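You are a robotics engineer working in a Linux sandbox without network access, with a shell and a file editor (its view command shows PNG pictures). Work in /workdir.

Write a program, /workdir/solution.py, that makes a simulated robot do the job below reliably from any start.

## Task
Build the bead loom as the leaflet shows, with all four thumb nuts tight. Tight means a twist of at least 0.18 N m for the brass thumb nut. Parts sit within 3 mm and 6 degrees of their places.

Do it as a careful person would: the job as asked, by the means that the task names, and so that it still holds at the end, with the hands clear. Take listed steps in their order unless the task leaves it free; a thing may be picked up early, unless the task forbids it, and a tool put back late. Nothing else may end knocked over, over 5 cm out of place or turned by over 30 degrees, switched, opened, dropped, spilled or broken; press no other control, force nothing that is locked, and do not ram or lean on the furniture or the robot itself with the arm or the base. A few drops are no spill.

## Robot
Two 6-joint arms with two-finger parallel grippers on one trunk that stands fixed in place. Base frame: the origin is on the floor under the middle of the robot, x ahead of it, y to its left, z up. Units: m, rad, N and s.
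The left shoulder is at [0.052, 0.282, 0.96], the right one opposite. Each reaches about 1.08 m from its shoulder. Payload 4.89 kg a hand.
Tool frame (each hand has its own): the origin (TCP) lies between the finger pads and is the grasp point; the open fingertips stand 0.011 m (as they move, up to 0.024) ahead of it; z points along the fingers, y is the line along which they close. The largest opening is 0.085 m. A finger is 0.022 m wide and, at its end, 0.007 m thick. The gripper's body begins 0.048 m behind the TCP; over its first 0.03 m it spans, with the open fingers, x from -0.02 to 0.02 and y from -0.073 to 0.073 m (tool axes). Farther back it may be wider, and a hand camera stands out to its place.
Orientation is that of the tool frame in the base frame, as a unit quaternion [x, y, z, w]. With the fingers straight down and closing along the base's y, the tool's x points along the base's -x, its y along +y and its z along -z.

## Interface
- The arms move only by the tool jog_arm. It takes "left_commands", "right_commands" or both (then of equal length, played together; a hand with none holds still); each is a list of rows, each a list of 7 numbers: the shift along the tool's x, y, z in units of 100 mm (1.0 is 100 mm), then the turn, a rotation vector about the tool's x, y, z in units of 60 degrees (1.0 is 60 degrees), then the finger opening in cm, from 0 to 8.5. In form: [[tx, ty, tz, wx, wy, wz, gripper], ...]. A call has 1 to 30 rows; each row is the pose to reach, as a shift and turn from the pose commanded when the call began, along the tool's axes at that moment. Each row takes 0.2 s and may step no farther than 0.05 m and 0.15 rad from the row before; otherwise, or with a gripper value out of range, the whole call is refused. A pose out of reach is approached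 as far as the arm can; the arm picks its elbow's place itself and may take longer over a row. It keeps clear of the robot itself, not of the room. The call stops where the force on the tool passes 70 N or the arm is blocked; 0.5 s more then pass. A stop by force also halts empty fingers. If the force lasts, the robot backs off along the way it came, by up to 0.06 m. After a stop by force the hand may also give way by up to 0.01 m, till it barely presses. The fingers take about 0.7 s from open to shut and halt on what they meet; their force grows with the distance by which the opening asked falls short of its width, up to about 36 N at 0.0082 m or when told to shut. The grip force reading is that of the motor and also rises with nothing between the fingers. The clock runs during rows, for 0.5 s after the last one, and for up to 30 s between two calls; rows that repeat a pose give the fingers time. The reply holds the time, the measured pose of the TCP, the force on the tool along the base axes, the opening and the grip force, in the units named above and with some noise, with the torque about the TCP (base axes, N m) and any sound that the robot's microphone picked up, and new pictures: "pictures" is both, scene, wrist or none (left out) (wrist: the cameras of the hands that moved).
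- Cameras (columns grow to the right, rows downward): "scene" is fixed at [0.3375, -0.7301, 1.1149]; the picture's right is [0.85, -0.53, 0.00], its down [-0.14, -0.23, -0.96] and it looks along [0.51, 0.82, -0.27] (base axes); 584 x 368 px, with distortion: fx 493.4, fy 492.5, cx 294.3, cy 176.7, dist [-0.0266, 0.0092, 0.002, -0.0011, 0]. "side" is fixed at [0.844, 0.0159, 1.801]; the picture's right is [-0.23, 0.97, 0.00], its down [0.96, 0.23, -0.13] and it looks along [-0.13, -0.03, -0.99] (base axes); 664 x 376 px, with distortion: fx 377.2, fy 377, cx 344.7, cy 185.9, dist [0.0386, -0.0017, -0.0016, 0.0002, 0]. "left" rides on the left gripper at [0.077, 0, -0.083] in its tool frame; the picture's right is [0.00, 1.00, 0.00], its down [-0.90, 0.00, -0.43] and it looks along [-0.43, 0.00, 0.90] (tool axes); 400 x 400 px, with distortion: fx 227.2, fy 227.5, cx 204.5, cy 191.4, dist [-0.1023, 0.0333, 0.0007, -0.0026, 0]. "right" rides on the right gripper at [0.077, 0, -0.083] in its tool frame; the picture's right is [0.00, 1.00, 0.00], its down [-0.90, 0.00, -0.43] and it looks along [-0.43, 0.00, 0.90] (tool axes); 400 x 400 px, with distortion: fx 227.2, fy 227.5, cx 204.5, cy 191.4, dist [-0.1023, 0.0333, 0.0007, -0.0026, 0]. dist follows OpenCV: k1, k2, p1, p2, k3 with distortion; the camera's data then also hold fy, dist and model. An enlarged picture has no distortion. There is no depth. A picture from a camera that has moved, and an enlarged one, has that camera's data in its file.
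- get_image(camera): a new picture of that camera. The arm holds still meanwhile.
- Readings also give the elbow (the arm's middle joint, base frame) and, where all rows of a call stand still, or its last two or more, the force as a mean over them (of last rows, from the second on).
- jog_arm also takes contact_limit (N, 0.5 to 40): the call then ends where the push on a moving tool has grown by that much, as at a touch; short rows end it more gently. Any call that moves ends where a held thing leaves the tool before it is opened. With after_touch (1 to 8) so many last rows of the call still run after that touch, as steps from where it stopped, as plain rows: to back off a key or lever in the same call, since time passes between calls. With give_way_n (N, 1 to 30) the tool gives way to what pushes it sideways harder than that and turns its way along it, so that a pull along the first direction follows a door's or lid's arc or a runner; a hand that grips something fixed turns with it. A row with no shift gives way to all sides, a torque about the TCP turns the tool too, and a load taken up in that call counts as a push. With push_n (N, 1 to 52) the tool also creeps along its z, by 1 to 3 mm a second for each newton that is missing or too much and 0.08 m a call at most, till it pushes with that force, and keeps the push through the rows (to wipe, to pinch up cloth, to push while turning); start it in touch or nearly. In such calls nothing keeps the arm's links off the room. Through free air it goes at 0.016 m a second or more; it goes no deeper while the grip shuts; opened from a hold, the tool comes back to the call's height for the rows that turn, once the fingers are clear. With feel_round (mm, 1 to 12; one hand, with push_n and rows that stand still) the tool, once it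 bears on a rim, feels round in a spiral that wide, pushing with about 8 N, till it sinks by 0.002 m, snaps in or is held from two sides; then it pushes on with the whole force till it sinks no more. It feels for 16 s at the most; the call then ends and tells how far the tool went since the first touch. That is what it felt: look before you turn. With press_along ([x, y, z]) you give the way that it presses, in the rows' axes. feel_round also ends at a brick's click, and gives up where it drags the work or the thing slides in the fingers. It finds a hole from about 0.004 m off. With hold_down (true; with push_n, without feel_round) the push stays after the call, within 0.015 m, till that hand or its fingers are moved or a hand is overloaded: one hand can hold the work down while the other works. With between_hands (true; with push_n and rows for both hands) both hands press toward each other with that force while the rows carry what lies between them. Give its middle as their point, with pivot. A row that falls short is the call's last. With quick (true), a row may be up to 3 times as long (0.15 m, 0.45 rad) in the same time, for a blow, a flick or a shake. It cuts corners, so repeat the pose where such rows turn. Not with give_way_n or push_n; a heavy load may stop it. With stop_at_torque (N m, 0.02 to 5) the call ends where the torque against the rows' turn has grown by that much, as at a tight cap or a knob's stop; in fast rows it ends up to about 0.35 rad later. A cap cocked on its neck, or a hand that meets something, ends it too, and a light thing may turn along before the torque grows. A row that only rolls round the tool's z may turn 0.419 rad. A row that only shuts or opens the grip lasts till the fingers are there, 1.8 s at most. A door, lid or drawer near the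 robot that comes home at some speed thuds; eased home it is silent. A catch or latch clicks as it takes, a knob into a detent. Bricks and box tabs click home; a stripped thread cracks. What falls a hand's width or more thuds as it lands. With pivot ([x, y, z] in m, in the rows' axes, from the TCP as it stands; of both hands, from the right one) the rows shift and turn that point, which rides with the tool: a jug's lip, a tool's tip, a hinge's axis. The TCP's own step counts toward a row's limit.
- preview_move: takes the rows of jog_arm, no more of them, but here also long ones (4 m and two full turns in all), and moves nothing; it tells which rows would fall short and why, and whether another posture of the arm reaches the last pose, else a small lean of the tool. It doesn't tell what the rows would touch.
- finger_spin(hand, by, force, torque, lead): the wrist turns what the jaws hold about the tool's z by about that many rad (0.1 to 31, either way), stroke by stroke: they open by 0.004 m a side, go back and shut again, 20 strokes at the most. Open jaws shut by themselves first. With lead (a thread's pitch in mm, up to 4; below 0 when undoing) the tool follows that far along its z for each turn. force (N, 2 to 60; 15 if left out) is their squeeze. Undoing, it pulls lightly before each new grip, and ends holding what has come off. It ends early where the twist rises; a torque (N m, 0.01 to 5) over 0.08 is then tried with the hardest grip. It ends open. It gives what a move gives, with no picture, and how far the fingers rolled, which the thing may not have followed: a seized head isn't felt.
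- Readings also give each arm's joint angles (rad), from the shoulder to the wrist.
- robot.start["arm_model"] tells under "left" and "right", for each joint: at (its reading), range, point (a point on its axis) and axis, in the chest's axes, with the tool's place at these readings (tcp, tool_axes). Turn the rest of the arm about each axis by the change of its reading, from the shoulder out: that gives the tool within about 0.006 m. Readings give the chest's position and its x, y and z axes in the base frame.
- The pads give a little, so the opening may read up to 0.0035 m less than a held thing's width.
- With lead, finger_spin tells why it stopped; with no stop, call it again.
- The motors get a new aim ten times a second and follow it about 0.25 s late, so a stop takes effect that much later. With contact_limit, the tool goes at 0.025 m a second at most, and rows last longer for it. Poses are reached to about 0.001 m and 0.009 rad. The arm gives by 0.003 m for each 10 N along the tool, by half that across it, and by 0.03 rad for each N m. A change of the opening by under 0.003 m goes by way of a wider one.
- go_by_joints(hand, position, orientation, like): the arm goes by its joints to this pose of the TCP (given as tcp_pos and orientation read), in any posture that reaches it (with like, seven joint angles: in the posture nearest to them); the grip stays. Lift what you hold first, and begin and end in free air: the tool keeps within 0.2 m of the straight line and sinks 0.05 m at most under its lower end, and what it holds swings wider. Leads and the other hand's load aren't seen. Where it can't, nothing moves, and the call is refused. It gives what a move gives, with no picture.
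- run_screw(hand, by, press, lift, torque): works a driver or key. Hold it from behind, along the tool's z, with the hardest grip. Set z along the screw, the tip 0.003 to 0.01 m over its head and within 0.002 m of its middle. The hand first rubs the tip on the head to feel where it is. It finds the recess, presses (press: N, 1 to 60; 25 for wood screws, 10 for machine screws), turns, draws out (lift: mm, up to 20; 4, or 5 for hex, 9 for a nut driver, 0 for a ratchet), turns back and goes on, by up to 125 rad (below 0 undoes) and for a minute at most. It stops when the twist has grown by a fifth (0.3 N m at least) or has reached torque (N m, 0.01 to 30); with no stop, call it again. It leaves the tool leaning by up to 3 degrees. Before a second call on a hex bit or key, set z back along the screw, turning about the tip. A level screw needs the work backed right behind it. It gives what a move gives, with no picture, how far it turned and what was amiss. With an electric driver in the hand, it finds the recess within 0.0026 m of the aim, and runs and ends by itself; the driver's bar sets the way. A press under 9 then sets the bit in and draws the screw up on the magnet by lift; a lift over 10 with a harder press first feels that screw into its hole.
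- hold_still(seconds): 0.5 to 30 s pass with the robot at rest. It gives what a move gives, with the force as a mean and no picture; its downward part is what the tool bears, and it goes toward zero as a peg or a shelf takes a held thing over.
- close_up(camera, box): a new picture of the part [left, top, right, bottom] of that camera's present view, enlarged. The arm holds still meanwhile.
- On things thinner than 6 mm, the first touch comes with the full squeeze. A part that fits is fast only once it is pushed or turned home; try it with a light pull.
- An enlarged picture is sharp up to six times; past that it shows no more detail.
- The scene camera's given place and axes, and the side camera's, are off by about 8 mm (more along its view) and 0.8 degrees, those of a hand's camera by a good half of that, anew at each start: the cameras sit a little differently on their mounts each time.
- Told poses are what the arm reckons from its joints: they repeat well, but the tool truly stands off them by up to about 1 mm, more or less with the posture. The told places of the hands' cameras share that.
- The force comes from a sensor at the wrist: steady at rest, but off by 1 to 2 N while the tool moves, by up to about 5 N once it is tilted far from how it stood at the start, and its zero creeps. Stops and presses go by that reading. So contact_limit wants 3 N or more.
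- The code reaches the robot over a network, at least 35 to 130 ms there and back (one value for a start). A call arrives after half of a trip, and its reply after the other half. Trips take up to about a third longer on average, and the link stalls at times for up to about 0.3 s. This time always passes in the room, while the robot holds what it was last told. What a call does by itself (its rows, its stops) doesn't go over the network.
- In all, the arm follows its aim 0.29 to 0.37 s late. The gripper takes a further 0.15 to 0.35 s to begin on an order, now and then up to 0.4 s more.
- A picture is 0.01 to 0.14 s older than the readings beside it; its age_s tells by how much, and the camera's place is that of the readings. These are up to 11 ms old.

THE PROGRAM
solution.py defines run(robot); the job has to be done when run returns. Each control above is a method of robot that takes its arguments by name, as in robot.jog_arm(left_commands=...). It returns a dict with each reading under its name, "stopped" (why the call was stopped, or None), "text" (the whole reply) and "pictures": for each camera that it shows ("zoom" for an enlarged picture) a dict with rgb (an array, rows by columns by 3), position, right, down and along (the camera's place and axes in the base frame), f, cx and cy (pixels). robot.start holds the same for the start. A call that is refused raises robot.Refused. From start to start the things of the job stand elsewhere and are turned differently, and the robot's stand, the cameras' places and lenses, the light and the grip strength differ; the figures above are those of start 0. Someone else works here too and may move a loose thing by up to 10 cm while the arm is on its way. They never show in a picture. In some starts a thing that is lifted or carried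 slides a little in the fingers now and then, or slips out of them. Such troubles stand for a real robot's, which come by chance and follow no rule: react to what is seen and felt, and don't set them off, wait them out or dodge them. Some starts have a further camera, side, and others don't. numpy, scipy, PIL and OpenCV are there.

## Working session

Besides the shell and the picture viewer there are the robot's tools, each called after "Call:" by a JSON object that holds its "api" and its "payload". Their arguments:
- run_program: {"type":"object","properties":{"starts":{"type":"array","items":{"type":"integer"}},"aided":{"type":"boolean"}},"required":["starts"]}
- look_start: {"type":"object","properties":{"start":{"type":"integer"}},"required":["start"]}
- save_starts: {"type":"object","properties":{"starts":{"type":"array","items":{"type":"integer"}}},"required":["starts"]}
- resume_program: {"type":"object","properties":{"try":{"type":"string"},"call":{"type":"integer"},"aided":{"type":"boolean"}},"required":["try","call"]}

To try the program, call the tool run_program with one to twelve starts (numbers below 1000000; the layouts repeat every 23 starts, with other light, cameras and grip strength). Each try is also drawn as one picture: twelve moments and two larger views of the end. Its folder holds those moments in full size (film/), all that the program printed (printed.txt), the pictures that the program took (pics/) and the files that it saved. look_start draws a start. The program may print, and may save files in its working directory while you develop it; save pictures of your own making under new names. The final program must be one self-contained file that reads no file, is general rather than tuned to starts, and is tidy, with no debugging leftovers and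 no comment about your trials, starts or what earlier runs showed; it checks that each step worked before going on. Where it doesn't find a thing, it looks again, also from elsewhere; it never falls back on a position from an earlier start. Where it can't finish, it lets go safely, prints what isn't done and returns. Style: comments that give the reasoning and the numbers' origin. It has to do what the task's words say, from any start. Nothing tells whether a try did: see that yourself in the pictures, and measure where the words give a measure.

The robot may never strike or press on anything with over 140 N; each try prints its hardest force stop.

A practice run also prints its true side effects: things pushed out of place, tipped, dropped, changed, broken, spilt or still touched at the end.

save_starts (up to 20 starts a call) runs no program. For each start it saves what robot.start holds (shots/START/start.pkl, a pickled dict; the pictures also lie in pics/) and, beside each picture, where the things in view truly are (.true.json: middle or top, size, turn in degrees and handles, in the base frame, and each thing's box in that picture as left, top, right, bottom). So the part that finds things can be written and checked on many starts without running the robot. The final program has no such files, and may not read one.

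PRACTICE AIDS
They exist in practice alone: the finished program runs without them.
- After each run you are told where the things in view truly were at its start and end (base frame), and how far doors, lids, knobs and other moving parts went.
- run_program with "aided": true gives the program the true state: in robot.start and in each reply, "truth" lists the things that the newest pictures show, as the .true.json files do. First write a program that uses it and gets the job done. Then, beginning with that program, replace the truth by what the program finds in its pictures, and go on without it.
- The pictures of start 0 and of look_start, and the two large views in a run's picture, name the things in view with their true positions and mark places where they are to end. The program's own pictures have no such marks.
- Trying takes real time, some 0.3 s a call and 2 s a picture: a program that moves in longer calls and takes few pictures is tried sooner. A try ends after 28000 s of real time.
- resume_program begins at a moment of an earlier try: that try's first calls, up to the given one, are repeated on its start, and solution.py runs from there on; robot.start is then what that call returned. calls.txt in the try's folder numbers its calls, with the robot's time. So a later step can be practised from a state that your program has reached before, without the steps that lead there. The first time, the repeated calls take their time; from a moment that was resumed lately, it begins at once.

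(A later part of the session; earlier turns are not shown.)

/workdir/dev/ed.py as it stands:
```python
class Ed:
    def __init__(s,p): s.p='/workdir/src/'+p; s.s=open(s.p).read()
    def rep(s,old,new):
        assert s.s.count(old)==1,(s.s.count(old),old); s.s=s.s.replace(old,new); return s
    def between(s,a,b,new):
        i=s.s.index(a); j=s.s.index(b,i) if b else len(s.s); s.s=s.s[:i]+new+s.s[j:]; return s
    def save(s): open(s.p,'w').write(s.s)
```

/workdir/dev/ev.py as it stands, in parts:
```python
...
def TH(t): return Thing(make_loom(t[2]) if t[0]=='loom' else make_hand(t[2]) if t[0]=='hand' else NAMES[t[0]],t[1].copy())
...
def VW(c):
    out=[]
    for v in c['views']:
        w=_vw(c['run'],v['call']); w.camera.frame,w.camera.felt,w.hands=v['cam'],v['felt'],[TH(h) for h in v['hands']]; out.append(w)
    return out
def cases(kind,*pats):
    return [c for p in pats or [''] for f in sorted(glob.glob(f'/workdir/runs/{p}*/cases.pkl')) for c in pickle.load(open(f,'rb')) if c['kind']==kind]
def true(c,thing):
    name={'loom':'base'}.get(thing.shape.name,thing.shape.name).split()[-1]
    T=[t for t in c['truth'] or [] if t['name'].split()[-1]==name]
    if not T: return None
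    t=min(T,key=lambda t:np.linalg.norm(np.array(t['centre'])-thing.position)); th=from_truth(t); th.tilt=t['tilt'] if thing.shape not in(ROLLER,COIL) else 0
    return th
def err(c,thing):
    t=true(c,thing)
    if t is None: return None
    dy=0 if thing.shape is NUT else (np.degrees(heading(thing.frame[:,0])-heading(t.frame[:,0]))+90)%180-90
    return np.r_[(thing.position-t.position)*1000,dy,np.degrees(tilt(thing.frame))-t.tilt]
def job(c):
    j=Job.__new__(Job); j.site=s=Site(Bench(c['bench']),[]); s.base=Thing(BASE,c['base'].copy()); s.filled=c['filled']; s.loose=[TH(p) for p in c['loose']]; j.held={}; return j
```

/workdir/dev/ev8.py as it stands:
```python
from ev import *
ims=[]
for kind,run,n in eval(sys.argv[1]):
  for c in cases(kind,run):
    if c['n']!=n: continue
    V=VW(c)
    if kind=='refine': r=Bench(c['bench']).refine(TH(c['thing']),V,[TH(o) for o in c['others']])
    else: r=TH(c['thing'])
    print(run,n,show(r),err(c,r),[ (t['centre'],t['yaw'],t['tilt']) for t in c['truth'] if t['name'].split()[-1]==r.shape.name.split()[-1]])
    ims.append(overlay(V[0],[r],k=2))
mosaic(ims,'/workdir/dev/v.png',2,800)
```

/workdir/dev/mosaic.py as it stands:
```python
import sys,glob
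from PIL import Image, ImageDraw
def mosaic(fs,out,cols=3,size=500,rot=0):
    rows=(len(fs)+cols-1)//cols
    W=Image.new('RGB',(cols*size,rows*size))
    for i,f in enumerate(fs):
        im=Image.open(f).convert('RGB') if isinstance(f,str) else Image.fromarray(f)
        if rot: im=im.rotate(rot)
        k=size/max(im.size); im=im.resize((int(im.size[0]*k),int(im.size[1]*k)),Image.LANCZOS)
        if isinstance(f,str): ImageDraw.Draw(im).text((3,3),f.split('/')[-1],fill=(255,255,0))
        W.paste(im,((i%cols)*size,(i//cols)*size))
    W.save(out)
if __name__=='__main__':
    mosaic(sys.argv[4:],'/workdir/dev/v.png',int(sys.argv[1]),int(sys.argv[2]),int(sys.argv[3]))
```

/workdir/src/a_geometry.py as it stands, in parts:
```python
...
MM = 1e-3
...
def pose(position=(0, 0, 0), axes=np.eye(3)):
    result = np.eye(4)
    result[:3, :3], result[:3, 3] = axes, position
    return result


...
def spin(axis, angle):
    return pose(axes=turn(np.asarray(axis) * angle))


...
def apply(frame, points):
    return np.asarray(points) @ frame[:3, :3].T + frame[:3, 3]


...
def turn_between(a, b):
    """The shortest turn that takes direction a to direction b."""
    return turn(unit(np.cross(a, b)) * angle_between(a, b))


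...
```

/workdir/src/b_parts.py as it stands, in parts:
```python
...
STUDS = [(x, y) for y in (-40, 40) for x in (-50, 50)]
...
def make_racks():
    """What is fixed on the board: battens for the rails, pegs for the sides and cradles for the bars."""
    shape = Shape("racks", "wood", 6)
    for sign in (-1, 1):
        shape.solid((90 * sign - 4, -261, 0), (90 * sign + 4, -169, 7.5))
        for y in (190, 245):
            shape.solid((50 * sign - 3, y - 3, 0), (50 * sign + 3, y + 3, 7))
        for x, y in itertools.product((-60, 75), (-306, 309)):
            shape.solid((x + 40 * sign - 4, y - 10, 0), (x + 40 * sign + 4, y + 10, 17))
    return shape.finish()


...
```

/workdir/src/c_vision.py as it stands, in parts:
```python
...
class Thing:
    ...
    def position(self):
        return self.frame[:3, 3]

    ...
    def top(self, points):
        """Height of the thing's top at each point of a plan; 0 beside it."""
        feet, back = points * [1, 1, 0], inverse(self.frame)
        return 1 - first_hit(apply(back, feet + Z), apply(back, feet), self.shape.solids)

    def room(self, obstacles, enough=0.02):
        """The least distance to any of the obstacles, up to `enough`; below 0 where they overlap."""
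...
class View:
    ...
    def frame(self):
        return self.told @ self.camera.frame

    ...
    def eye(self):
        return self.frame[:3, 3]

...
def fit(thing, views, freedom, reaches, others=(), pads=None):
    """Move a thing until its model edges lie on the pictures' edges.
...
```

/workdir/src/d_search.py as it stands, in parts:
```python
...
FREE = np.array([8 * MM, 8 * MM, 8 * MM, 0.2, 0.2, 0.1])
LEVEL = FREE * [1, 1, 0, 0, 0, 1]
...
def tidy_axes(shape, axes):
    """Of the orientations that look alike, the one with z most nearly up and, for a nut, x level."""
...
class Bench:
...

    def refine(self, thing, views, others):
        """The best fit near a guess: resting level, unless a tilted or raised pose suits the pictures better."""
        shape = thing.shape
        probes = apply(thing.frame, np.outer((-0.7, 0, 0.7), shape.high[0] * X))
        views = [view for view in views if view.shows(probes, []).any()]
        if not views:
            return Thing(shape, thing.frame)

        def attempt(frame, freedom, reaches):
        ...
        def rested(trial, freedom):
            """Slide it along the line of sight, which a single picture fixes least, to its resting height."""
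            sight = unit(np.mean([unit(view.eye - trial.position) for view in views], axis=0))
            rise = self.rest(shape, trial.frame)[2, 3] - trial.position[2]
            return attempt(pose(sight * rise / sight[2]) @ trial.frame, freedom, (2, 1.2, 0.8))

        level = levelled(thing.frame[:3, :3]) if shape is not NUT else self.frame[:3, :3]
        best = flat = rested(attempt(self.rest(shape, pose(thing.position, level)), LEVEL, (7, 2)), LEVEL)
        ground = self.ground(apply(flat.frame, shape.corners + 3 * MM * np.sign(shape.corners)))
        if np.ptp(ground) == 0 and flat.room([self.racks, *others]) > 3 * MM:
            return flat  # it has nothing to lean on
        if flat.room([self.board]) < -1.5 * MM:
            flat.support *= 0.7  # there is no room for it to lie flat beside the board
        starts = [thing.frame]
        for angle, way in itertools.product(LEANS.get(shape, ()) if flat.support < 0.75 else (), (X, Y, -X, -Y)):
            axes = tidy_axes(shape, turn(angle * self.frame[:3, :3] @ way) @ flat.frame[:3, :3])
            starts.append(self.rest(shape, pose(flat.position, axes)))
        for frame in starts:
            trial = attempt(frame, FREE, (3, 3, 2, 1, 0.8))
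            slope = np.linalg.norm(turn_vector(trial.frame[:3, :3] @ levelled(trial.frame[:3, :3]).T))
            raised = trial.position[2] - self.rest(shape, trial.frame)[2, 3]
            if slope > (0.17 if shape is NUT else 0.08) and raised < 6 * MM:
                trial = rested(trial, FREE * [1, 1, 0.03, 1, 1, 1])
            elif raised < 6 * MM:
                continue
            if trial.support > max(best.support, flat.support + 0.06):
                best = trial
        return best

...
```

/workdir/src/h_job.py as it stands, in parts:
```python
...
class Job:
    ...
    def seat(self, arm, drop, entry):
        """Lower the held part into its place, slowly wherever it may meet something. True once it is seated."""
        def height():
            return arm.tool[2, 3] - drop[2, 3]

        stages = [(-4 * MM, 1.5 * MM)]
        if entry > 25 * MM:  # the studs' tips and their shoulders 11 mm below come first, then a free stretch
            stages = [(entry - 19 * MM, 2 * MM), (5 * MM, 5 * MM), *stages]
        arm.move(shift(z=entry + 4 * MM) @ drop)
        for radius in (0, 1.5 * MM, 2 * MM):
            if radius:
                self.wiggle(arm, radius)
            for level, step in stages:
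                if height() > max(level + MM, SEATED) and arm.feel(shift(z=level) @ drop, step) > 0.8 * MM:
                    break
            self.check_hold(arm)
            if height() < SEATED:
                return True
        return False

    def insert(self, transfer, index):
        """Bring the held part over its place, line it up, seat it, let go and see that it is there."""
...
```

```bash
cd /workdir/dev; cat common.py; cat > ev10.py <<'E'
# relative error nut - stud in the align step, with and without the enlarged view
from ev import *
H=cases('see_held',*sys.argv[1:]); L=cases('refit_loom',*sys.argv[1:])
for c in H:
    if c['thing'][0]!='nut': continue
    l,=[l for l in L if l['run']==c['run'] and l['n']==c['n']]
    z,=VW(c); v,=VW(l)
    p=TH(c['thing']); fit(p,[z],np.kron(np.eye(2),c['tool'][:3,:3])*np.array((2, 0.7, 0.3, 0, 2, 8))*MM,(3, 1.5, 1, 0.6))
    out=[]
    for V in ([v],[v,z],[z]):
        j=job(l); t=j.site.loom; fit(t,V,LEVEL/2,(5,1.5,1,0.6),[p,*j.site.loose])
        tb=true(l,t); 
        if tb.frame[:3,0]@t.frame[:3,0]<0: tb.frame=tb.frame@spin(Z,np.pi)
        S=np.array([(x,y,83) for x,y in STUDS])*MM; k=np.linalg.norm(apply(t.frame,S)-p.position,axis=1).argmin()
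        e=(apply(t.frame,S[k])-apply(tb.frame,S[k]))[:2]*1000-err(c,p)[:2]
        out.append('%s %.2f'%(np.round(e,1),t.support))
    print(c['run'],c['n'],' | '.join(out))
E
python3 ev10.py 016 015
```

```text
import sys,glob,pickle,time
sys.path.insert(0,'/workdir/dev')
for f in sorted(glob.glob('/workdir/src/[a-h]_*.py')): exec(compile(open(f).read(),f,'exec'))
from mosaic import mosaic
np.set_printoptions(precision=2,suppress=True,linewidth=170)
SH={'base':BASE,'dish':DISH,'side':SIDE,'rail':RAIL,'roller':ROLLER,'bar':COIL,'nut':NUT,'board':BOARD}
def from_truth(t):
    sh=SH.get(t['name'].split()[-1])
    if sh is None: return None
    p=np.array(t['centre'],float); yaw=np.radians(t['yaw'])
    if sh is BASE: p[2]-=0.042
    if sh is BOARD: p[2]=0.75; yaw+=np.pi/2
    if sh in(ROLLER,COIL): yaw+=np.pi/2
    return Thing(sh,pose(p,turn(Z*yaw)))
def mkview(s,mounts):
    h=s['cam']; r=s['read']
    if h not in('left','right'): return View(s['pic'])
    tool=pose(r[h+'_tcp_pos'],Rotation.from_quat(r[h+'_orientation']).as_matrix())
    v=View(s['pic'],mounts[h],[Thing(make_hand(round(r[h+'_grip_width']*1000)),tool)]); v.opening=r[h+'_grip_width']; return v
def overlay(v,things,k=3,crop=None,found=None):
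    im=cv2.resize(v.rgb,None,fx=k,fy=k,interpolation=cv2.INTER_CUBIC)
    for t in things:
        P,_,o=t.shape.edges_from(apply(inverse(t.frame),v.frame[:3,3]))
        W=apply(t.frame,P); s=v.shows(W,things+v.hands if t.shape.name!='pads' else [])
        for (u,w),oo in zip((v.project(W[s])+0.5)*k-0.5,o[s]):
            cv2.circle(im,(int(u*16),int(w*16)),int(16*1.1),(255,0,0) if oo.any() else (0,255,0),-1,cv2.LINE_AA,4)
    if crop: im=im[crop[1]*k:crop[3]*k,crop[0]*k:crop[2]*k]
    return im
def show(t): return f"{t.shape.name} {t.position*1000} rot {np.degrees(turn_vector(t.frame))} s={t.support:.2f}"

def truths(S):
    T=[]
    for s in S:
        for t in s['truth']:
            th=from_truth(t)
            if th and th.shape is not BOARD and not any(o.shape is th.shape and np.linalg.norm(o.position-th.position)<0.01 for o in T):
                th.tilt=t['tilt'] if th.shape not in(ROLLER,COIL) else 0
                if th.shape is SIDE and th.tilt>80: th.frame=th.frame@spin(X,np.pi/2)
                T.append(th)
    rails=[t for t in T if t.shape is RAIL]
    return Thing(BOARD,pose([*np.mean([t.position[:2] for t in rails],0),0.75],rails[0].frame[:3,:3])@shift(y=0.215)),T
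RUNS=sorted(glob.glob('/workdir/runs/012_*'))+['/workdir/runs/008_start13']

import json
def startview(r,h,mount):
    j=json.load(open(f'{r}/pics/000_{h}.json')); j['rgb']=cv2.imread(f'{r}/pics/000_{h}.png')[...,::-1]
    st=pickle.load(open('/workdir/shots/%s/start.pkl'%r.split('start')[-1],'rb'))
    if h not in('left','right'): return View(st['pictures'][h])
    tool=pose(st[h+'_tcp_pos'],Rotation.from_quat(st[h+'_orientation']).as_matrix())
    return View(st['pictures'][h],mount,[Thing(make_hand(85),tool)])

def calibrated(r):
    S=pickle.load(open(r+'/shots.pkl','rb'))
    board,T=truths(S); cams={h:Camera() for h in('left','right')}
    V=[mkview(s,cams) for s in S]
    for h in cams:
        W=[v for v in V if v.camera is cams[h]]
        if not W: continue
        v0=startview(r,h,cams[h]); pads=(v0,Thing(make_pads(0.085),v0.hands[0].frame))
        find_pads(*pads); b=Thing(BOARD,board.frame)
        fit(b,W,FREE*[3,3,3,0,0,0.5],(20,16,10,5,3),pads=pads)
        cams[h].learn_felt(W)
    return V,b,T,S
016_start13 376 [0.3 1.3] 0.90 | [0.1 1.1] 0.85 | [-0.   0.9] 0.62
016_start13 406 [0.8 0.9] 0.82 | [0.6 0.9] 0.76 | [0.5 0.4] 0.66
016_start13 436 [0.9 0. ] 0.77 | [ 0.8 -0.1] 0.75 | [ 0.7 -0.2] 0.55
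016_start13 468 [0.1 0.3] 0.70 | [0.3 0.4] 0.66 | [ 0.3 -0.1] 0.48
016_start3 192 [-0.1  0.5] 0.70 | [-0.2  0.5] 0.63 | [-0.2  1. ] 0.48
016_start3 251 [0.4 0.3] 0.85 | [0.2 0.4] 0.76 | [0.1 0.1] 0.66
016_start3 312 [-0.9  0.9] 0.67 | [-1.1  0.7] 0.68 | [-1.2  0.6] 0.82
016_start3 372 [-0.1 -1. ] 0.58 | [-0.1 -1. ] 0.56 | [-0.3 -1.1] 0.55
016_start7 298 [ 1.2 -0.4] 0.86 | [ 1.1 -0.4] 0.76 | [ 0.6 -0.9] 0.57
016_start7 372 [0.7 0.3] 0.71 | [0.5 0.2] 0.66 | [ 0.4 -0.7] 0.56
016_start7 431 [0.8 0.3] 0.61 | [0.7 0.3] 0.61 | [0.6 0.3] 0.53
016_start7 504 [1.5 0.2] 0.78 | [1.3 0.2] 0.76 | [1.3 0.6] 0.49
```

```bash
cd /workdir/dev; grep -n "Trouble\|!!" ../runs/016*/log.txt | cut -c1-170; cat ev3.py; python3 - <<'E'
from ev import *
for c in cases('search','016'):
    print(c['run'],c['n'],c['shape'],c['count'],len(c['views']),end=' ; ')
E
```

```text
../runs/016_start13/log.txt:127:      !! the left arm was stopped (stopped in row 13 (left hand): the held thing left the tool; the commanded pose is now the measured one
../runs/016_start13/log.txt:128:    !! the left arm was stopped (stopped in row 13 (left hand): the held thing left the tool; the commanded pose is now the measured one)
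../runs/016_start13/log.txt:129:  !! the left arm was stopped (stopped in row 13 (left hand): the held thing left the tool; the commanded pose is now the measured one)
../runs/016_start13/log.txt:495:  !! the coil bar does not go into its place
../runs/016_start13/log.txt:642:  !! the left arm was stopped (stopped in row 9 (left hand): the held thing left the tool; the commanded pose is now the measured one)
../runs/016_start3/log.txt:378:    !! the robot refused a call (row 2 steps farther than a row can; nothing moved)
../runs/016_start3/log.txt:379:  !! the robot refused a call (row 2 steps farther than a row can; nothing moved)
../runs/016_start3/log.txt:468:    !! the robot refused a call (row 2 steps farther than a row can; nothing moved)
../runs/016_start3/log.txt:469:  !! the robot refused a call (row 2 steps farther than a row can; nothing moved)
../runs/016_start3/log.txt:558:    !! the robot refused a call (row 2 steps farther than a row can; nothing moved)
../runs/016_start3/log.txt:559:  !! the robot refused a call (row 2 steps farther than a row can; nothing moved)
../runs/016_start3/log.txt:645:    !! the robot refused a call (row 2 steps farther than a row can; nothing moved)
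../runs/016_start3/log.txt:646:  !! the robot refused a call (row 2 steps farther than a row can; nothing moved)
../runs/016_start7/log.txt:130:  !! the left arm was stopped (stopped in row 8 (left hand): the held thing left the tool; the commanded pose is now the measured one)
../runs/016_start7/log.txt:284:    !! the side does not go into its place
../runs/016_start7/log.txt:285:  !! the side does not go into its place
../runs/016_start7/log.txt:568:    !! the robot refused a call (row 2 steps farther than a row can; nothing moved)
../runs/016_start7/log.txt:569:  !! the robot refused a call (row 2 steps farther than a row can; nothing moved)
../runs/016_start7/log.txt:682:    !! the robot refused a call (row 2 steps farther than a row can; nothing moved)
../runs/016_start7/log.txt:683:  !! the robot refused a call (row 2 steps farther than a row can; nothing moved)
../runs/016_start7/log.txt:770:    !! the robot refused a call (row 2 steps farther than a row can; nothing moved)
../runs/016_start7/log.txt:771:  !! the robot refused a call (row 2 steps farther than a row can; nothing moved)
../runs/016_start9/log.txt:336:  !! the coil bar does not go into its place
../runs/016_start9/log.txt:474:  !! the coil bar does not go into its place
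../runs/016_start9/log.txt:524:    !! the coil bar is not where it was expected
../runs/016_start9/log.txt:525:  !! the coil bar is not where it was expected
# the survey's detector on saved cases
from ev import *
bad=n=0; t0=time.time(); E={}
for c in cases('search',*sys.argv[1:]):
    sh=NAMES[c['shape']]; t1=time.time()
    c['truth']=[t for v in c['views'] for t in calls(c['run'])[v['call']][2].get('truth') or []]
    found=Bench(c['bench']).search(sh,c['count'],VW(c),[TH(o) for o in c['others']])
    if len(found)<c['count']: print(c['run'],c['n'],sh.name,'MISSING',c['count']-len(found))
    for f in found:
        e=err(c,f)
        if e is None: continue
        E.setdefault(sh.name,[]).append(np.r_[e,f.support])
        if np.abs(e[:3]).max()>3 or abs(e[3])>2 or abs(e[4])>6: print(c['run'],c['n'],show(f),e)
for k,v in E.items(): v=np.array(v); print(k,len(v),'mean',v.mean(0),'sd',v.std(0),'smin %.2f'%v[:,5].min())
print('%.0fs'%(time.time()-t0))
016_start13 25 base 1 10 ; 016_start13 25 side 2 10 ; 016_start13 25 dish 1 10 ; 016_start13 25 rail 2 10 ; 016_start13 25 roller 2 10 ; 016_start13 25 coil bar 2 10 ; 016_start13 25 nut 4 10 ; 016_start13 92 side 2 10 ; 016_start13 92 dish 1 10 ; 016_start13 92 rail 2 10 ; 016_start13 92 roller 2 10 ; 016_start13 92 coil bar 2 10 ; 016_start13 92 nut 4 10 ; 016_start13 292 rail 2 10 ; 016_start13 292 coil bar 1 10 ; 016_start13 292 nut 4 10 ; 016_start13 366 nut 4 10 ; 016_start3 25 base 1 10 ; 016_start3 25 side 2 10 ; 016_start3 25 dish 1 10 ; 016_start3 25 rail 2 10 ; 016_start3 25 roller 2 10 ; 016_start3 25 coil bar 2 10 ; 016_start3 25 nut 4 10 ; 016_start3 220 nut 3 10 ; 016_start3 279 nut 2 10 ; 016_start3 341 nut 1 10 ; 016_start3 400 base 1 10 ; 016_start7 25 base 1 10 ; 016_start7 25 side 2 10 ; 016_start7 25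 dish 1 10 ; 016_start7 25 rail 2 10 ; 016_start7 25 roller 2 10 ; 016_start7 25 coil bar 2 10 ; 016_start7 25 nut 4 10 ; 016_start7 93 side 2 10 ; 016_start7 93 rail 2 10 ; 016_start7 93 roller 2 10 ; 016_start7 93 coil bar 2 10 ; 016_start7 93 nut 4 10 ; 016_start7 182 side 1 10 ; 016_start7 182 rail 2 10 ; 016_start7 182 roller 2 10 ; 016_start7 182 coil bar 2 10 ; 016_start7 182 nut 4 10 ; 016_start7 326 nut 3 10 ; 016_start7 400 nut 2 10 ; 016_start7 459 nut 1 10 ; 016_start9 25 base 1 10 ; 016_start9 25 side 2 10 ; 016_start9 25 dish 1 10 ; 016_start9 25 rail 2 10 ; 016_start9 25 roller 2 10 ; 016_start9 25 coil bar 2 10 ; 016_start9 25 nut 4 10 ; 016_start9 211 rail 2 10 ; 016_start9 211 coil bar 2 10 ; 016_start9 211 nut 4 10 ; 016_start9 286 rail 2 10 ; 016_start9 286 coil bar 1 10 ; 016_start9 286 nut 4 10 ; 016_start9 311 rail 2 10 ; 016_start9 311 coil bar 1 10 ; 016_start9 311 nut 4 10 ; 016_start9 334 rail 2 10 ; 016_start9 334 coil bar 1 10 ; 016_start9 334 nut 4 10 ; 016_start9 357 rail 2 10 ; 016_start9 357 coil bar 1 10 ; 016_start9 357 nut 4 10 ; 016_start9 380 rail 2 10 ; 016_start9 380 coil bar 1 10 ; 016_start9 380 nut 4 10 ; 016_start9 403 rail 2 10 ; 016_start9 403 coil bar 1 10 ; 016_start9 403 nut 4 10 ; 016_start9 426 rail 2 10 ; 016_start9 426 coil bar 1 10 ; 016_start9 426 nut 4 10 ; 016_start9 449 rail 2 10 ; 016_start9 449 coil bar 1 10 ; 016_start9 449 nut 4 10 ; 016_start9 472 rail 2 10 ; 016_start9 472 coil bar 1 10 ; 016_start9 472 nut 4 10 ; 016_start9 495 rail 2 10 ; 016_start9 495 coil bar 1 10 ; 016_start9 495 nut 4 10 ; 016_start9 518 rail 2 10 ; 016_start9 518 coil bar 1 10 ; 016_start9 518 nut 4 10 ; 016_start9 541 rail 2 10 ; 016_start9 541 coil bar 1 10 ; 016_start9 541 nut 4 10 ; 
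```

```bash
cd /workdir; sed -n 425,520p runs/016_start13/log.txt | cut -c1-200
```

```text
      #228 t=463.8 R 18rows {'push_n': 4} [754.3  23.1 833.2] F [0.2 0.8 3.7] Tz -0.040 w 12.7 j 0.41 
  < seat = True 
  #229 t=465.1 R 1rows  [754.   23.  831.5] F [-0.2  0.4 -0.4] Tz -0.030 w 22.4 j 0.41 
  #230 t=466.7 R 4rows  [753.8  22.8 870.2] F [-0.4  0.1 -0.5] Tz -0.040 w 22.4 j 0.41 
  #231 t=None get_image {'camera': 'right'}
  > refit_loom . . = 0.8094 base@[757.2 102.6 750.8] yaw 89.7 tilt 0.0 s=0.79 err [ 1.2 -0.4  0.8] true yaw 90.0 tilt 0
  > sits_in 5 . = 0.5288 
> fetch [right coil bar@[ 934.8 -179.3  766.8] yaw 0.9 tilt 0.0 s=0.62 err [-0.2  1.7  0.8] true yaw -90.0 tilt 15 cost 0.08 lean 0.00]
  #232 t=470.9 R 14rows  [ 926.6 -180.2  815.7] F [-0.3  0.4 -0.6] Tz -0.010 w 32.5 j 0.10 
  > sight right coil bar@[ 934.8 -179.3  766.8] yaw 0.9 tilt 0.0 s=0.62 err [-0.2  1.7  0.8] true yaw -90.0 tilt 15
    #233 t=None close_up {'camera': 'right', 'box': [111, 124, 308, 322]}
  < sight = T[ 934.7 -181.4  766.8]/-0.4/0.0 err [-0.3 -0.4  0.8] true yaw -90.0 tilt 15
  #234 t=472.3 R 2rows  [ 926.9 -181.6  800.6] F [ 0.2  0.4 -0.3] Tz -0.020 w 32.5 j 0.13 
  > take [right coil bar@[ 934.7 -181.4  766.8] yaw -0.4 tilt 0.0 s=0.62 err [-0.3 -0.4  0.8] true yaw -90.0 tilt 15 cost 0.08 lean 0.00] T[ 926.7 -181.4  785.8]/179.6/0.0
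    #235 t=473.9 R 4rows {'contact_limit': 4} [ 926.8 -181.3  785.1] F [-0.2  0.4  0. ] Tz -0.020 w 32.5 j 0.13 
    #236 t=475.2 R 1rows  [ 926.9 -181.2  785.1] F [-0.2  0.5  0.2] Tz -0.020 w 12.7 j 0.13 
  #237 t=476.6 R 3rows  [ 926.9 -181.1  797. ] F [-0.4  0.  -0.9] Tz -0.060 w 12.7 j 0.13 
< fetch = True 
> insert [right coil bar@[ 934.7 -181.4  766.8] yaw -0.4 tilt 0.0 s=0.62 err [ -0.3  -0.4 -11.2] true yaw -90.0 tilt 18 cost 0.08 lean 0.00] 6
  #238 t=480.8 R 17rows  [748.7 178.7 873.4] F [ 0.1 -0.5 -1.2] Tz -0.030 w 12.3 j 0.53 
  > align right T[80.  0. 61.]/-90.0/14.3
    #239 t=None get_image {'camera': 'right'}
    > see_held right . = coil bar@[759.8 184.3 850.9] yaw -0.5 tilt 14.4 s=0.82 err [ 2.8  1.3 -4.1] true yaw -90.0 tilt 32 
    > refit_loom . . = 0.8293 base@[756.6 102.7 750.8] yaw 89.6 tilt 0.0 s=0.79 err [ 0.6 -0.3  0.8] true yaw 90.0 tilt 0
  < align = T[746.7 177.1 834.5]/179.9/14.4 
  > seat right T[746.7 177.1 834.5]/179.9/14.4 0.0125
    #240 t=482.1 R 2rows  [746.7 176.8 850.6] F [ 0.7  0.1 -0.6] Tz 0.010 w 12.3 j 0.52 
    #241 t=485.2 R 14rows {'contact_limit': 4} [746.5 177.7 838.8] F [ 0.5  0.1 -0.7] Tz -0.020 w 12.3 j 0.53 STOP stopped in row 12 (right hand): the force on the tool changed by as mu
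    > wiggle right 0.0015
      #242 t=489.5 R 18rows {'push_n': 4} [746.5 177.6 837.7] F [ 0.1 -0.2  2.7] Tz -0.040 w 12.3 j 0.52 
    #243 t=490.9 R 5rows {'contact_limit': 4} [746.5 177.7 837.8] F [ 0.5 -0.1  0.3] Tz -0.040 w 12.3 j 0.52 STOP stopped in row 4 (right hand): the force on the tool changed by as muc
    > wiggle right 0.0020
      #244 t=495.2 R 18rows {'push_n': 4} [747.3 177.6 837.4] F [-0.9  1.3  4.7] Tz -0.100 w 12.3 j 0.52 
    #245 t=496.7 R 5rows {'contact_limit': 4} [747.  177.6 837.4] F [-0.6 -0.5  0.5] Tz -0.050 w 12.3 j 0.52 STOP stopped in row 4 (right hand): the force on the tool changed by as muc
  < seat = False 
  #246 t=498.5 R 5rows  [747.2 177.6 874. ] F [ 0.5 -0.8 -1.2] Tz -0.020 w 12.3 j 0.52 
  #247 t=500.1 R 4rows  [746.9 177.7 874.9] F [-0.4  0.  -1.4] Tz -0.060 w 12.3 j 0.52 
  > align right T[80.  0. 61.]/-90.0/14.3
    #248 t=None get_image {'camera': 'right'}
    > see_held right . = coil bar@[756.8 183.1 853.2] yaw -0.2 tilt 14.5 s=0.82 err [ 2.8  1.1 -2.8] true yaw -91.0 tilt 32 
    > refit_loom . . = 0.7713 base@[756.5 102.2 750.8] yaw 89.5 tilt 0.0 s=0.79 err [ 0.5 -0.8  0.8] true yaw 90.0 tilt 0
  < align = T[746.9 176.8 833.3]/179.6/14.5 
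  > seat right T[746.9 176.8 833.3]/179.6/14.5 0.0125
    #249 t=501.4 R 2rows  [747.5 176.5 849.4] F [-0.3 -0.4 -1.2] Tz -0.030 w 12.3 j 0.53 
    #250 t=504.5 R 14rows {'contact_limit': 4} [747.2 177.5 837.7] F [0.6 0.3 0.1] Tz -0.010 w 12.3 j 0.53 STOP stopped in row 12 (right hand): the force on the tool changed by as mu
    > wiggle right 0.0015
      #251 t=508.8 R 18rows {'push_n': 4} [746.8 177.2 837.6] F [1.5 2.1 2.5] Tz -0.080 w 12.3 j 0.53 
    #252 t=510.1 R 6rows {'contact_limit': 4} [746.8 177.3 837.6] F [ 0.3 -0.2  0.1] Tz -0.030 w 12.3 j 0.53 STOP stopped in row 3 (right hand): the force on the tool changed by as muc
    > wiggle right 0.0020
      #253 t=514.5 R 18rows {'push_n': 4} [746.8 177.2 837.6] F [0.6 1.7 4.3] Tz -0.060 w 12.3 j 0.53 
    #254 t=515.9 R 6rows {'contact_limit': 4} [746.8 177.2 837.7] F [ 0.9 -0.5  0.4] Tz 0.010 w 12.3 j 0.53 STOP stopped in row 4 (right hand): the force on the tool changed by as muc
  < seat = False 
  #255 t=517.6 R 5rows  [746.7 177.3 874.2] F [-0.1 -1.  -1.6] Tz -0.040 w 12.3 j 0.53 
  #256 t=518.8 R 2rows  [746.7 177.2 874. ] F [-0.3 -0.8 -1.6] Tz -0.040 w 12.3 j 0.53 
  > align right T[80.  0. 61.]/-90.0/14.3
    #257 t=None get_image {'camera': 'right'}
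    > see_held right . = coil bar@[757.2 182.6 851.9] yaw -0.4 tilt 14.5 s=0.85 err [ 3.2  0.6 -3.1] true yaw -91.0 tilt 32 
    > refit_loom . . = 0.6738 base@[756.8 101.7 750.8] yaw 89.6 tilt 0.0 s=0.79 err [ 0.8 -1.3  0.8] true yaw 90.0 tilt 0
  < align = T[746.8 176.3 833.9]/179.8/14.5 
  > seat right T[746.8 176.3 833.9]/179.8/14.5 0.0125
    #258 t=520.2 R 2rows  [747.  175.7 850.2] F [ 0.1 -0.3 -1.2] Tz -0.020 w 12.3 j 0.53 
    #259 t=523.2 R 14rows {'contact_limit': 4} [747.1 176.7 838. ] F [-0.1  0.4 -0.4] Tz -0.040 w 12.3 j 0.53 STOP stopped in row 12 (right hand): the force on the tool changed by as mu
    > wiggle right 0.0015
      #260 t=527.6 R 18rows {'push_n': 4} [747.1 176.9 837.5] F [-0.2  0.5  4.9] Tz -0.070 w 12.3 j 0.53 
    #261 t=529.1 R 6rows {'contact_limit': 4} [747.1 176.9 837.6] F [ 0.1 -0.2  0.5] Tz -0.020 w 12.3 j 0.53 STOP stopped in row 5 (right hand): the force on the tool changed by as muc
    > wiggle right 0.0020
      #262 t=533.7 R 18rows {'push_n': 4} [746.1 177.2 837.6] F [0.4 2.  4.7] Tz -0.070 w 12.3 j 0.53 
    #263 t=535.1 R 6rows {'contact_limit': 4} [746.1 177.2 837.6] F [ 0.  -0.4  0.1] Tz -0.020 w 12.3 j 0.53 STOP stopped in row 4 (right hand): the force on the tool changed by as muc
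  < seat = False 
  #264 t=536.9 R 5rows  [746.6 177.4 874.4] F [-0.3 -0.2 -1.2] Tz -0.030 w 12.3 j 0.53 
  !! the coil bar does not go into its place
> free_hands
  > put_aside right
    > set_down right T[ 926.8 -179.4  785.8]/-179.1/0.0
      #265 t=541.7 R 13rows  [ 926.4 -179.6  873.5] F [-0.1  0.2 -0.4] Tz -0.020 w 12.3 j 0.11 
      #266 t=545.9 R 17rows {'contact_limit': 4} [ 926.3 -178.7  791.7] F [-0.1  0.2 -0.2] Tz -0.010 w 12.3 j 0.11 
      #267 t=547.2 R 6rows {'contact_limit': 4} [ 926.6 -178.6  790.1] F [-0.3  0.5  0.7] Tz -0.030 w 12.3 j 0.11 STOP stopped in row 4 (right hand): the force on the tool changed by as muc
      #268 t=548.6 R 1rows  [ 926.6 -178.6  790.1] F [-0.2  0.6 -0.7] Tz -0.020 w 22.4 j 0.11 
      #269 t=550.4 R 5rows  [ 926.7 -178.8  871.7] F [-0.4  0.4 -0.3] Tz -0.040 w 22.4 j 0.11 
      > sight right coil bar@[ 934.6 -179.3  767.4] yaw 0.9 tilt 0.0 s=0.62 err [-0.4  1.7  1.4] true yaw -91.0 tilt 15
        #270 t=None close_up {'camera': 'right', 'box': [131, 113, 283, 265]}
      < sight = T[ 934.4 -180.3  766.8]/-1.1/0.0 err [-0.6  0.7  0.8] true yaw -91.0 tilt 15
  #271 t=554.8 R 17rows  [ 459.6 -419.  1008.8] F [0.2 0.2 0.2] Tz -0.010 w 22.4 j -0.34 
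> take_stock .
  > survey T[861.  124.4 750.8]/-0.1/0.0
    #272 t=557.7 L 11rows  [775.4 508.5 964.5] F [ 0.  -0.2 -0.2] Tz 0.000 w 30.8 j -0.66 
    #273 t=None get_image {'camera': 'left'}
    #274 t=560.6 L 10rows  [826.8 348.7 941.8] F [0.1 0.4 0.4] Tz -0.020 w 30.8 j 0.35 
    #275 t=None get_image {'camera': 'left'}
    #276 t=563.5 L 10rows  [775.3 338.4 964.3] F [ 0.6 -0.5  0.2] Tz -0.010 w 30.8 j -0.43 
    #277 t=None get_image {'camera': 'left'}
    #278 t=565.6 L 6rows  [775.4 168.9 963.6] F [-0.1  0.2  0.2] Tz -0.010 w 30.8 j -0.19 
    #279 t=None get_image {'camera': 'left'}
    #280 t=568.7 L 11rows  [851.3 270.7 939.8] F [ 0.3 -0.5 -0.3] Tz -0.010 w 30.8 j -1.32 
    #281 t=None get_image {'camera': 'left'}
    #282 t=572.4 L 14rows  [ 459.4  419.5 1008.7] F [ 0.6 -0.6  0.1] Tz -0.020 w 30.8 j -0.34 
```

```bash
cd /workdir/dev; cat > /tmp/e2.py <<'E'
import sys; sys.path.insert(0,'/workdir/dev')
from ed import Ed
e=Ed('d_search.py')
e.rep('''    def refine(self, thing, views, others):''','''    def settle(self, shape, frame, others):
        """The pose, near a level one, in which a part rests on pegs, racks or other parts: its middle as low as can be."""
        arms = apply(frame, shape.skin * [1, 0.8, 1]) - frame[:3, 3]  # what barely overlaps a peg slides off it
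        floor = np.max([thing.top(frame[:3, 3] + arms) for thing in (self.board, self.table, self.racks, *others)], axis=0)
        planes = np.column_stack([np.ones(len(arms)), arms[:, :2]])
        height, *slope = linprog((1, 0, 0), -planes, arms[:, 2] - floor, bounds=[(0, 2), (-0.6, 0.6), (-0.6, 0.6)]).x
        axes = turn_between(Z, np.array([-slope[0], -slope[1], 1])) @ frame[:3, :3]
        return pose((*frame[:2, 3], height), tidy_axes(shape, axes))

    def refine(self, thing, views, others):''')
e.rep('''        starts = [thing.frame]
''','''        starts = [thing.frame, self.settle(shape, flat.frame, others)]
''')
e.save()
Ed('h_job.py').rep("for radius in (0, 1.5 * MM, 2 * MM):","for radius in (0, 1.5 * MM, 2.8 * MM):").save()
E
python3 /tmp/e2.py; python3 ev8.py "[('refine','016_start9',189),('refine','016_start9',226),('refine','016_start13',50),('refine','016_start13',121),('refine','016_start7',113),('refine','016_start7',160)]"
```

```text
016_start9 189 coil bar [878.15 -25.77 765.44] rot [ -21.92   -0.04 -178.43] s=0.74 [ 1.15  0.23  2.44 -2.77 14.01] [([0.935, -0.231, 0.766], -90.0, 15), ([0.877, -0.026, 0.763], 93.0, 18)]
016_start9 226 coil bar [880.46 -26.04 756.09] rot [0.   0.   1.03] s=0.46 [ 3.46 -0.04 -6.91 -1.97  0.  ] [([0.776, -0.012, 0.811], -90.0, 15), ([0.877, -0.026, 0.763], 93.0, 18)]
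016_start13 50 dish [910.05 345.44 759.78] rot [ 0.   0.  90.2] s=0.82 [-0.95  1.44 -5.22  0.2   0.  ] [([0.911, 0.344, 0.765], 90.0, 0)]
016_start13 121 dish [913.   345.37 759.78] rot [-0.    0.   89.89] s=0.82 [ 2.    1.37 -5.22 -0.11  0.  ] [([0.911, 0.344, 0.765], 90.0, 0)]
016_start7 113 side [849.79 255.06 757.68] rot [90.    0.14  0.14] s=0.16 [-46.21   0.06  -4.32   0.18  -9.  ] [([0.854, 0.0, 0.792], -91.0, 0), ([0.896, 0.255, 0.762], 0.0, 99)]
016_start7 160 side [729.74 201.89 774.68] rot [ 0.    0.   90.33] s=0.30 [  0.74 -43.11  -0.32   0.33   0.  ] [([0.854, 0.0, 0.792], -91.0, 0), ([0.729, 0.245, 0.775], 90.0, 0)]
```

View /workdir/dev/v.png

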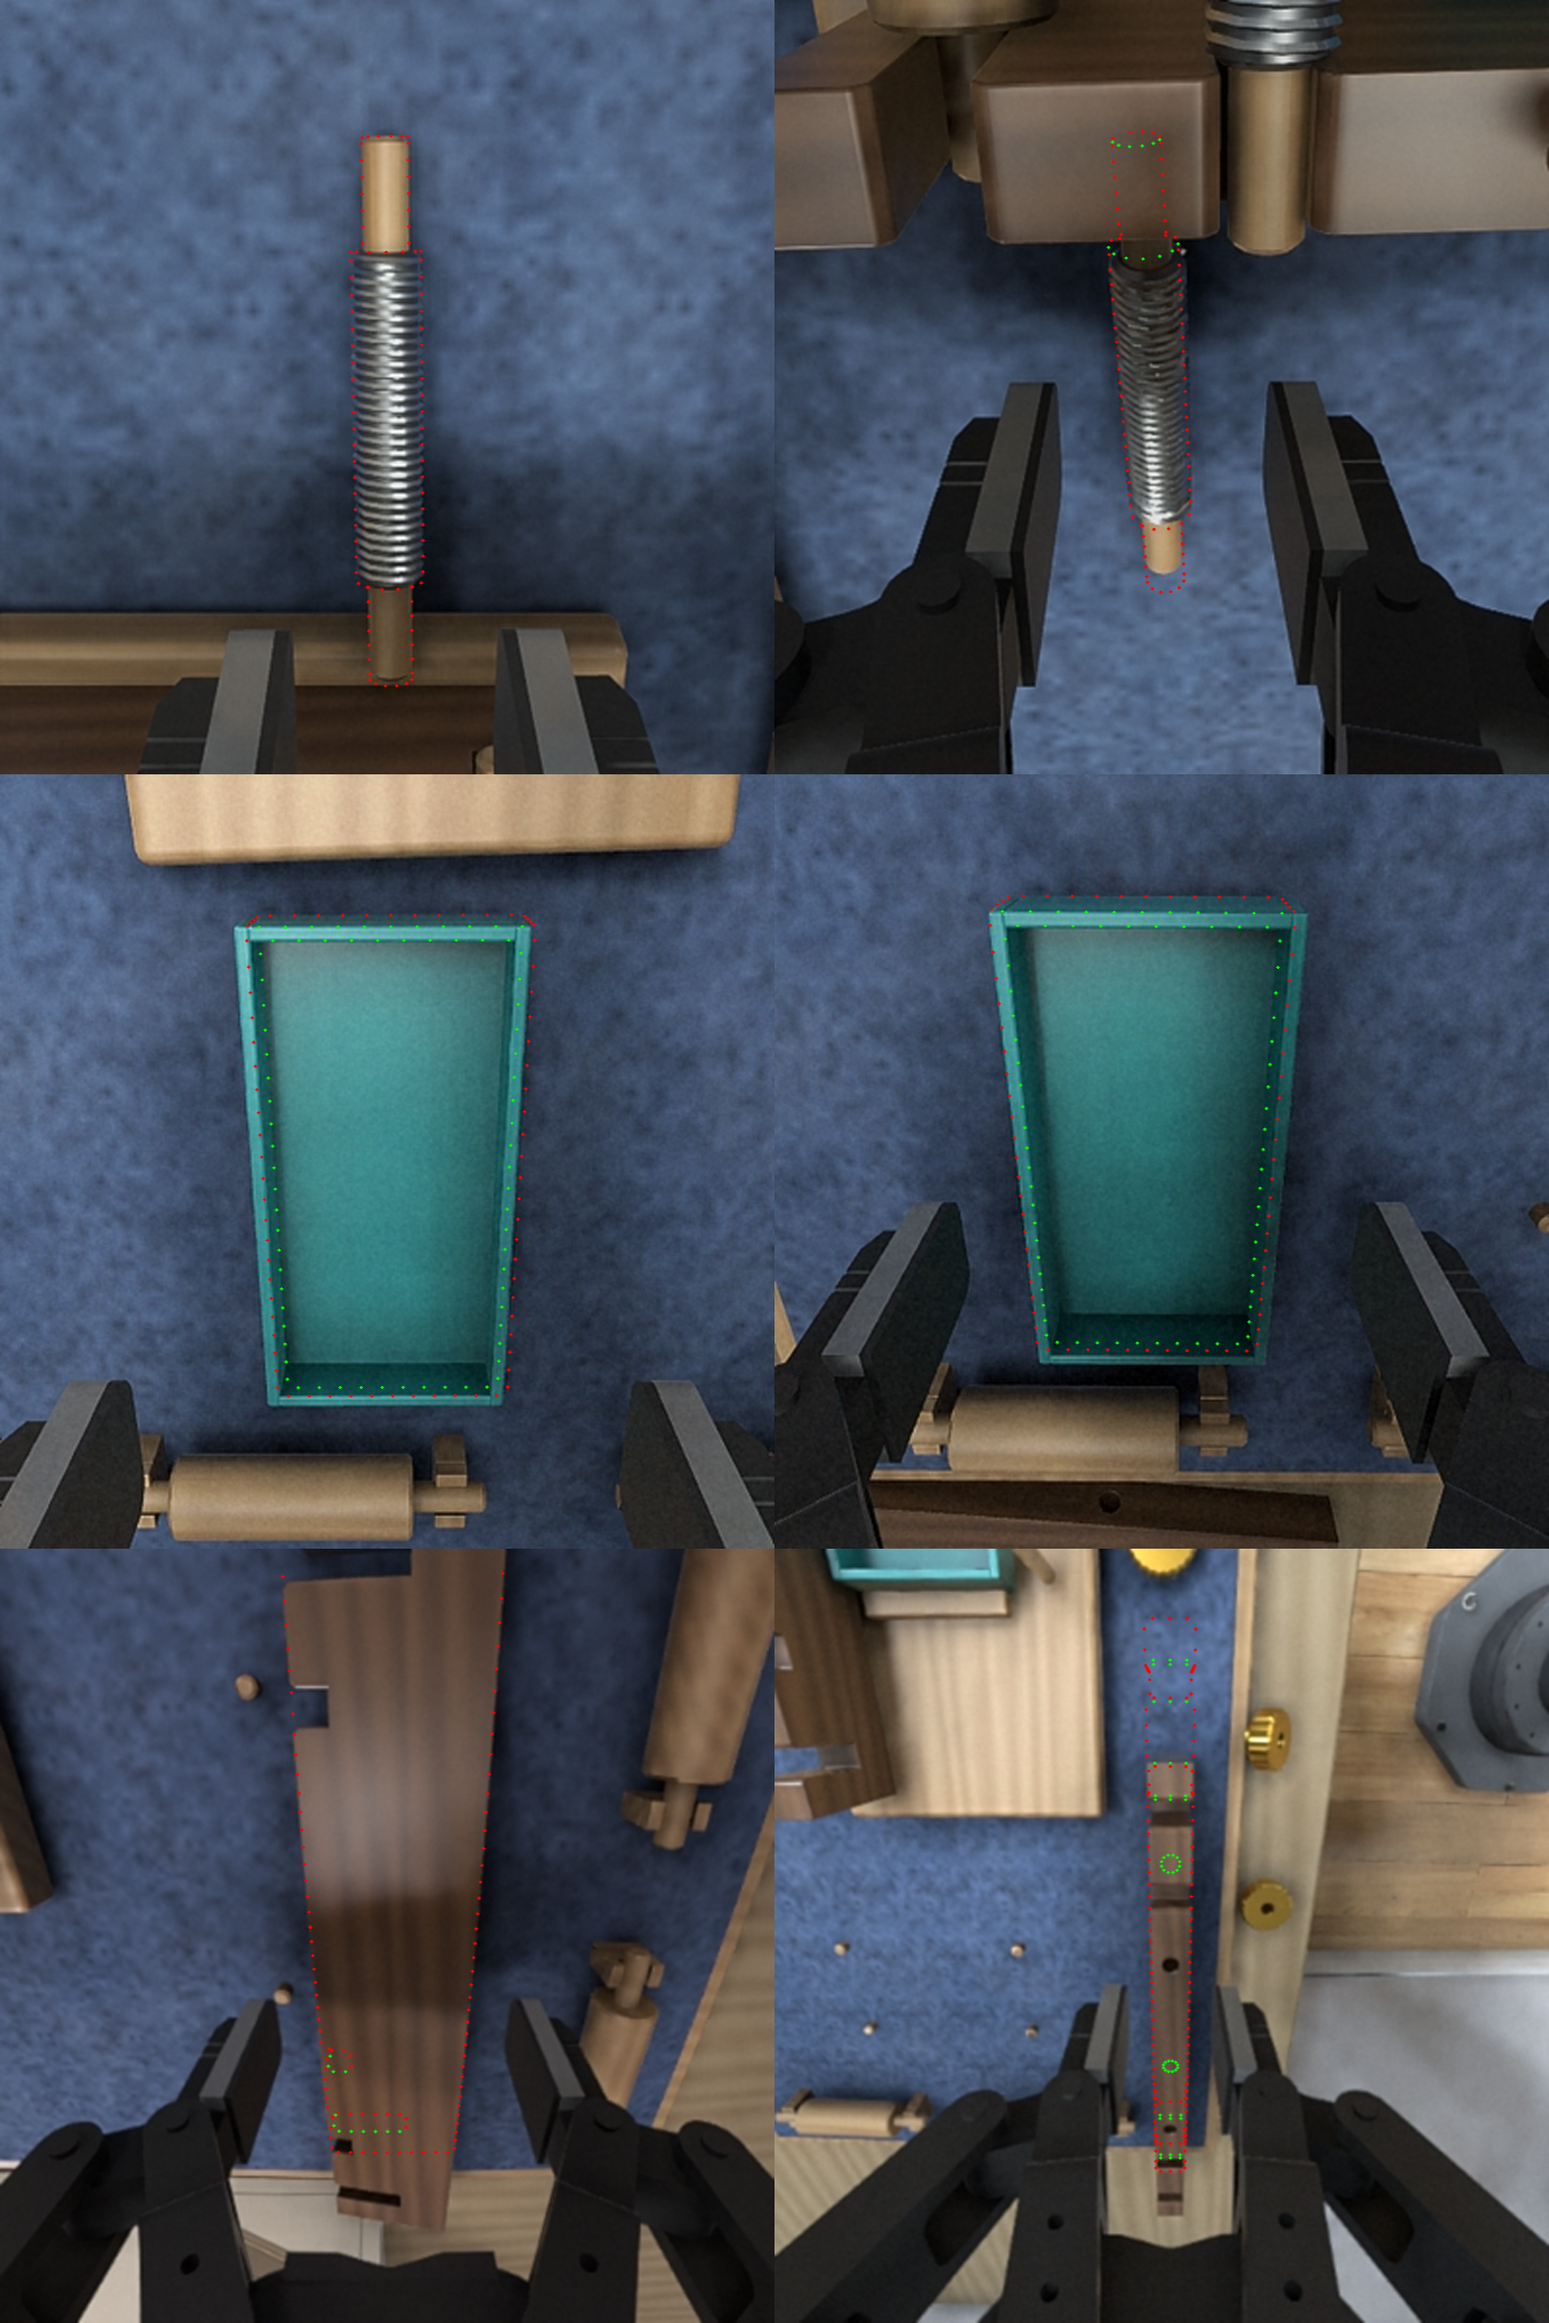

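```bash
cd /workdir/dev; cat ev1.py; python3 ev1.py 015 016 2>&1 | tail -32; cat > /tmp/e3.py <<'E'
import sys; sys.path.insert(0,'/workdir/dev')
from ed import Ed
e=Ed('d_search.py')
e.rep('''        if flat.room([self.board]) < -1.5 * MM:
            flat.support *= 0.7  # there is no room for it to lie flat beside the board
        starts = [thing.frame, self.settle(shape, flat.frame, others)]
''','''        starts = [thing.frame, self.settle(shape, flat.frame, others)]
        racked = flat.position[2] > self.frame[2, 3] + shape.high[2] + 3 * MM
        if flat.room([self.board]) < -1.5 * MM or (starts[1][2, 3] > flat.position[2] + 4 * MM and not racked):
            flat.support *= 0.7  # there is no room for it to lie flat
''')
e.rep('''and raised < 6 * MM:
                trial = rested(trial, FREE * [1, 1, 0.03, 1, 1, 1])
            elif raised < 6 * MM:''','''and raised < 4 * MM:
                trial = rested(trial, FREE * [1, 1, 0.03, 1, 1, 1])
            elif raised < 4 * MM:''')
e.save()
Ed('b_parts.py').rep("(50 * sign + 3, y + 3, 7))","(50 * sign + 3, y + 3, 6))").save()
E
python3 /tmp/e3.py; echo ------; python3 ev1.py 015 016 2>&1 | tail -32
```

```text
from ev import *
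only=sys.argv[1].split(',')
for c in cases('refine',*sys.argv[2:]):
    if c['thing'][0] not in only and only!=['all']: continue
    t0=time.time(); r=Bench(c['bench']).refine(TH(c['thing']),VW(c),[TH(o) for o in c['others']])
    print(c['run'],c['n'],r.shape.name,err(c,r),'s=%.2f'%r.support,'%.1fs'%(time.time()-t0))
------
```

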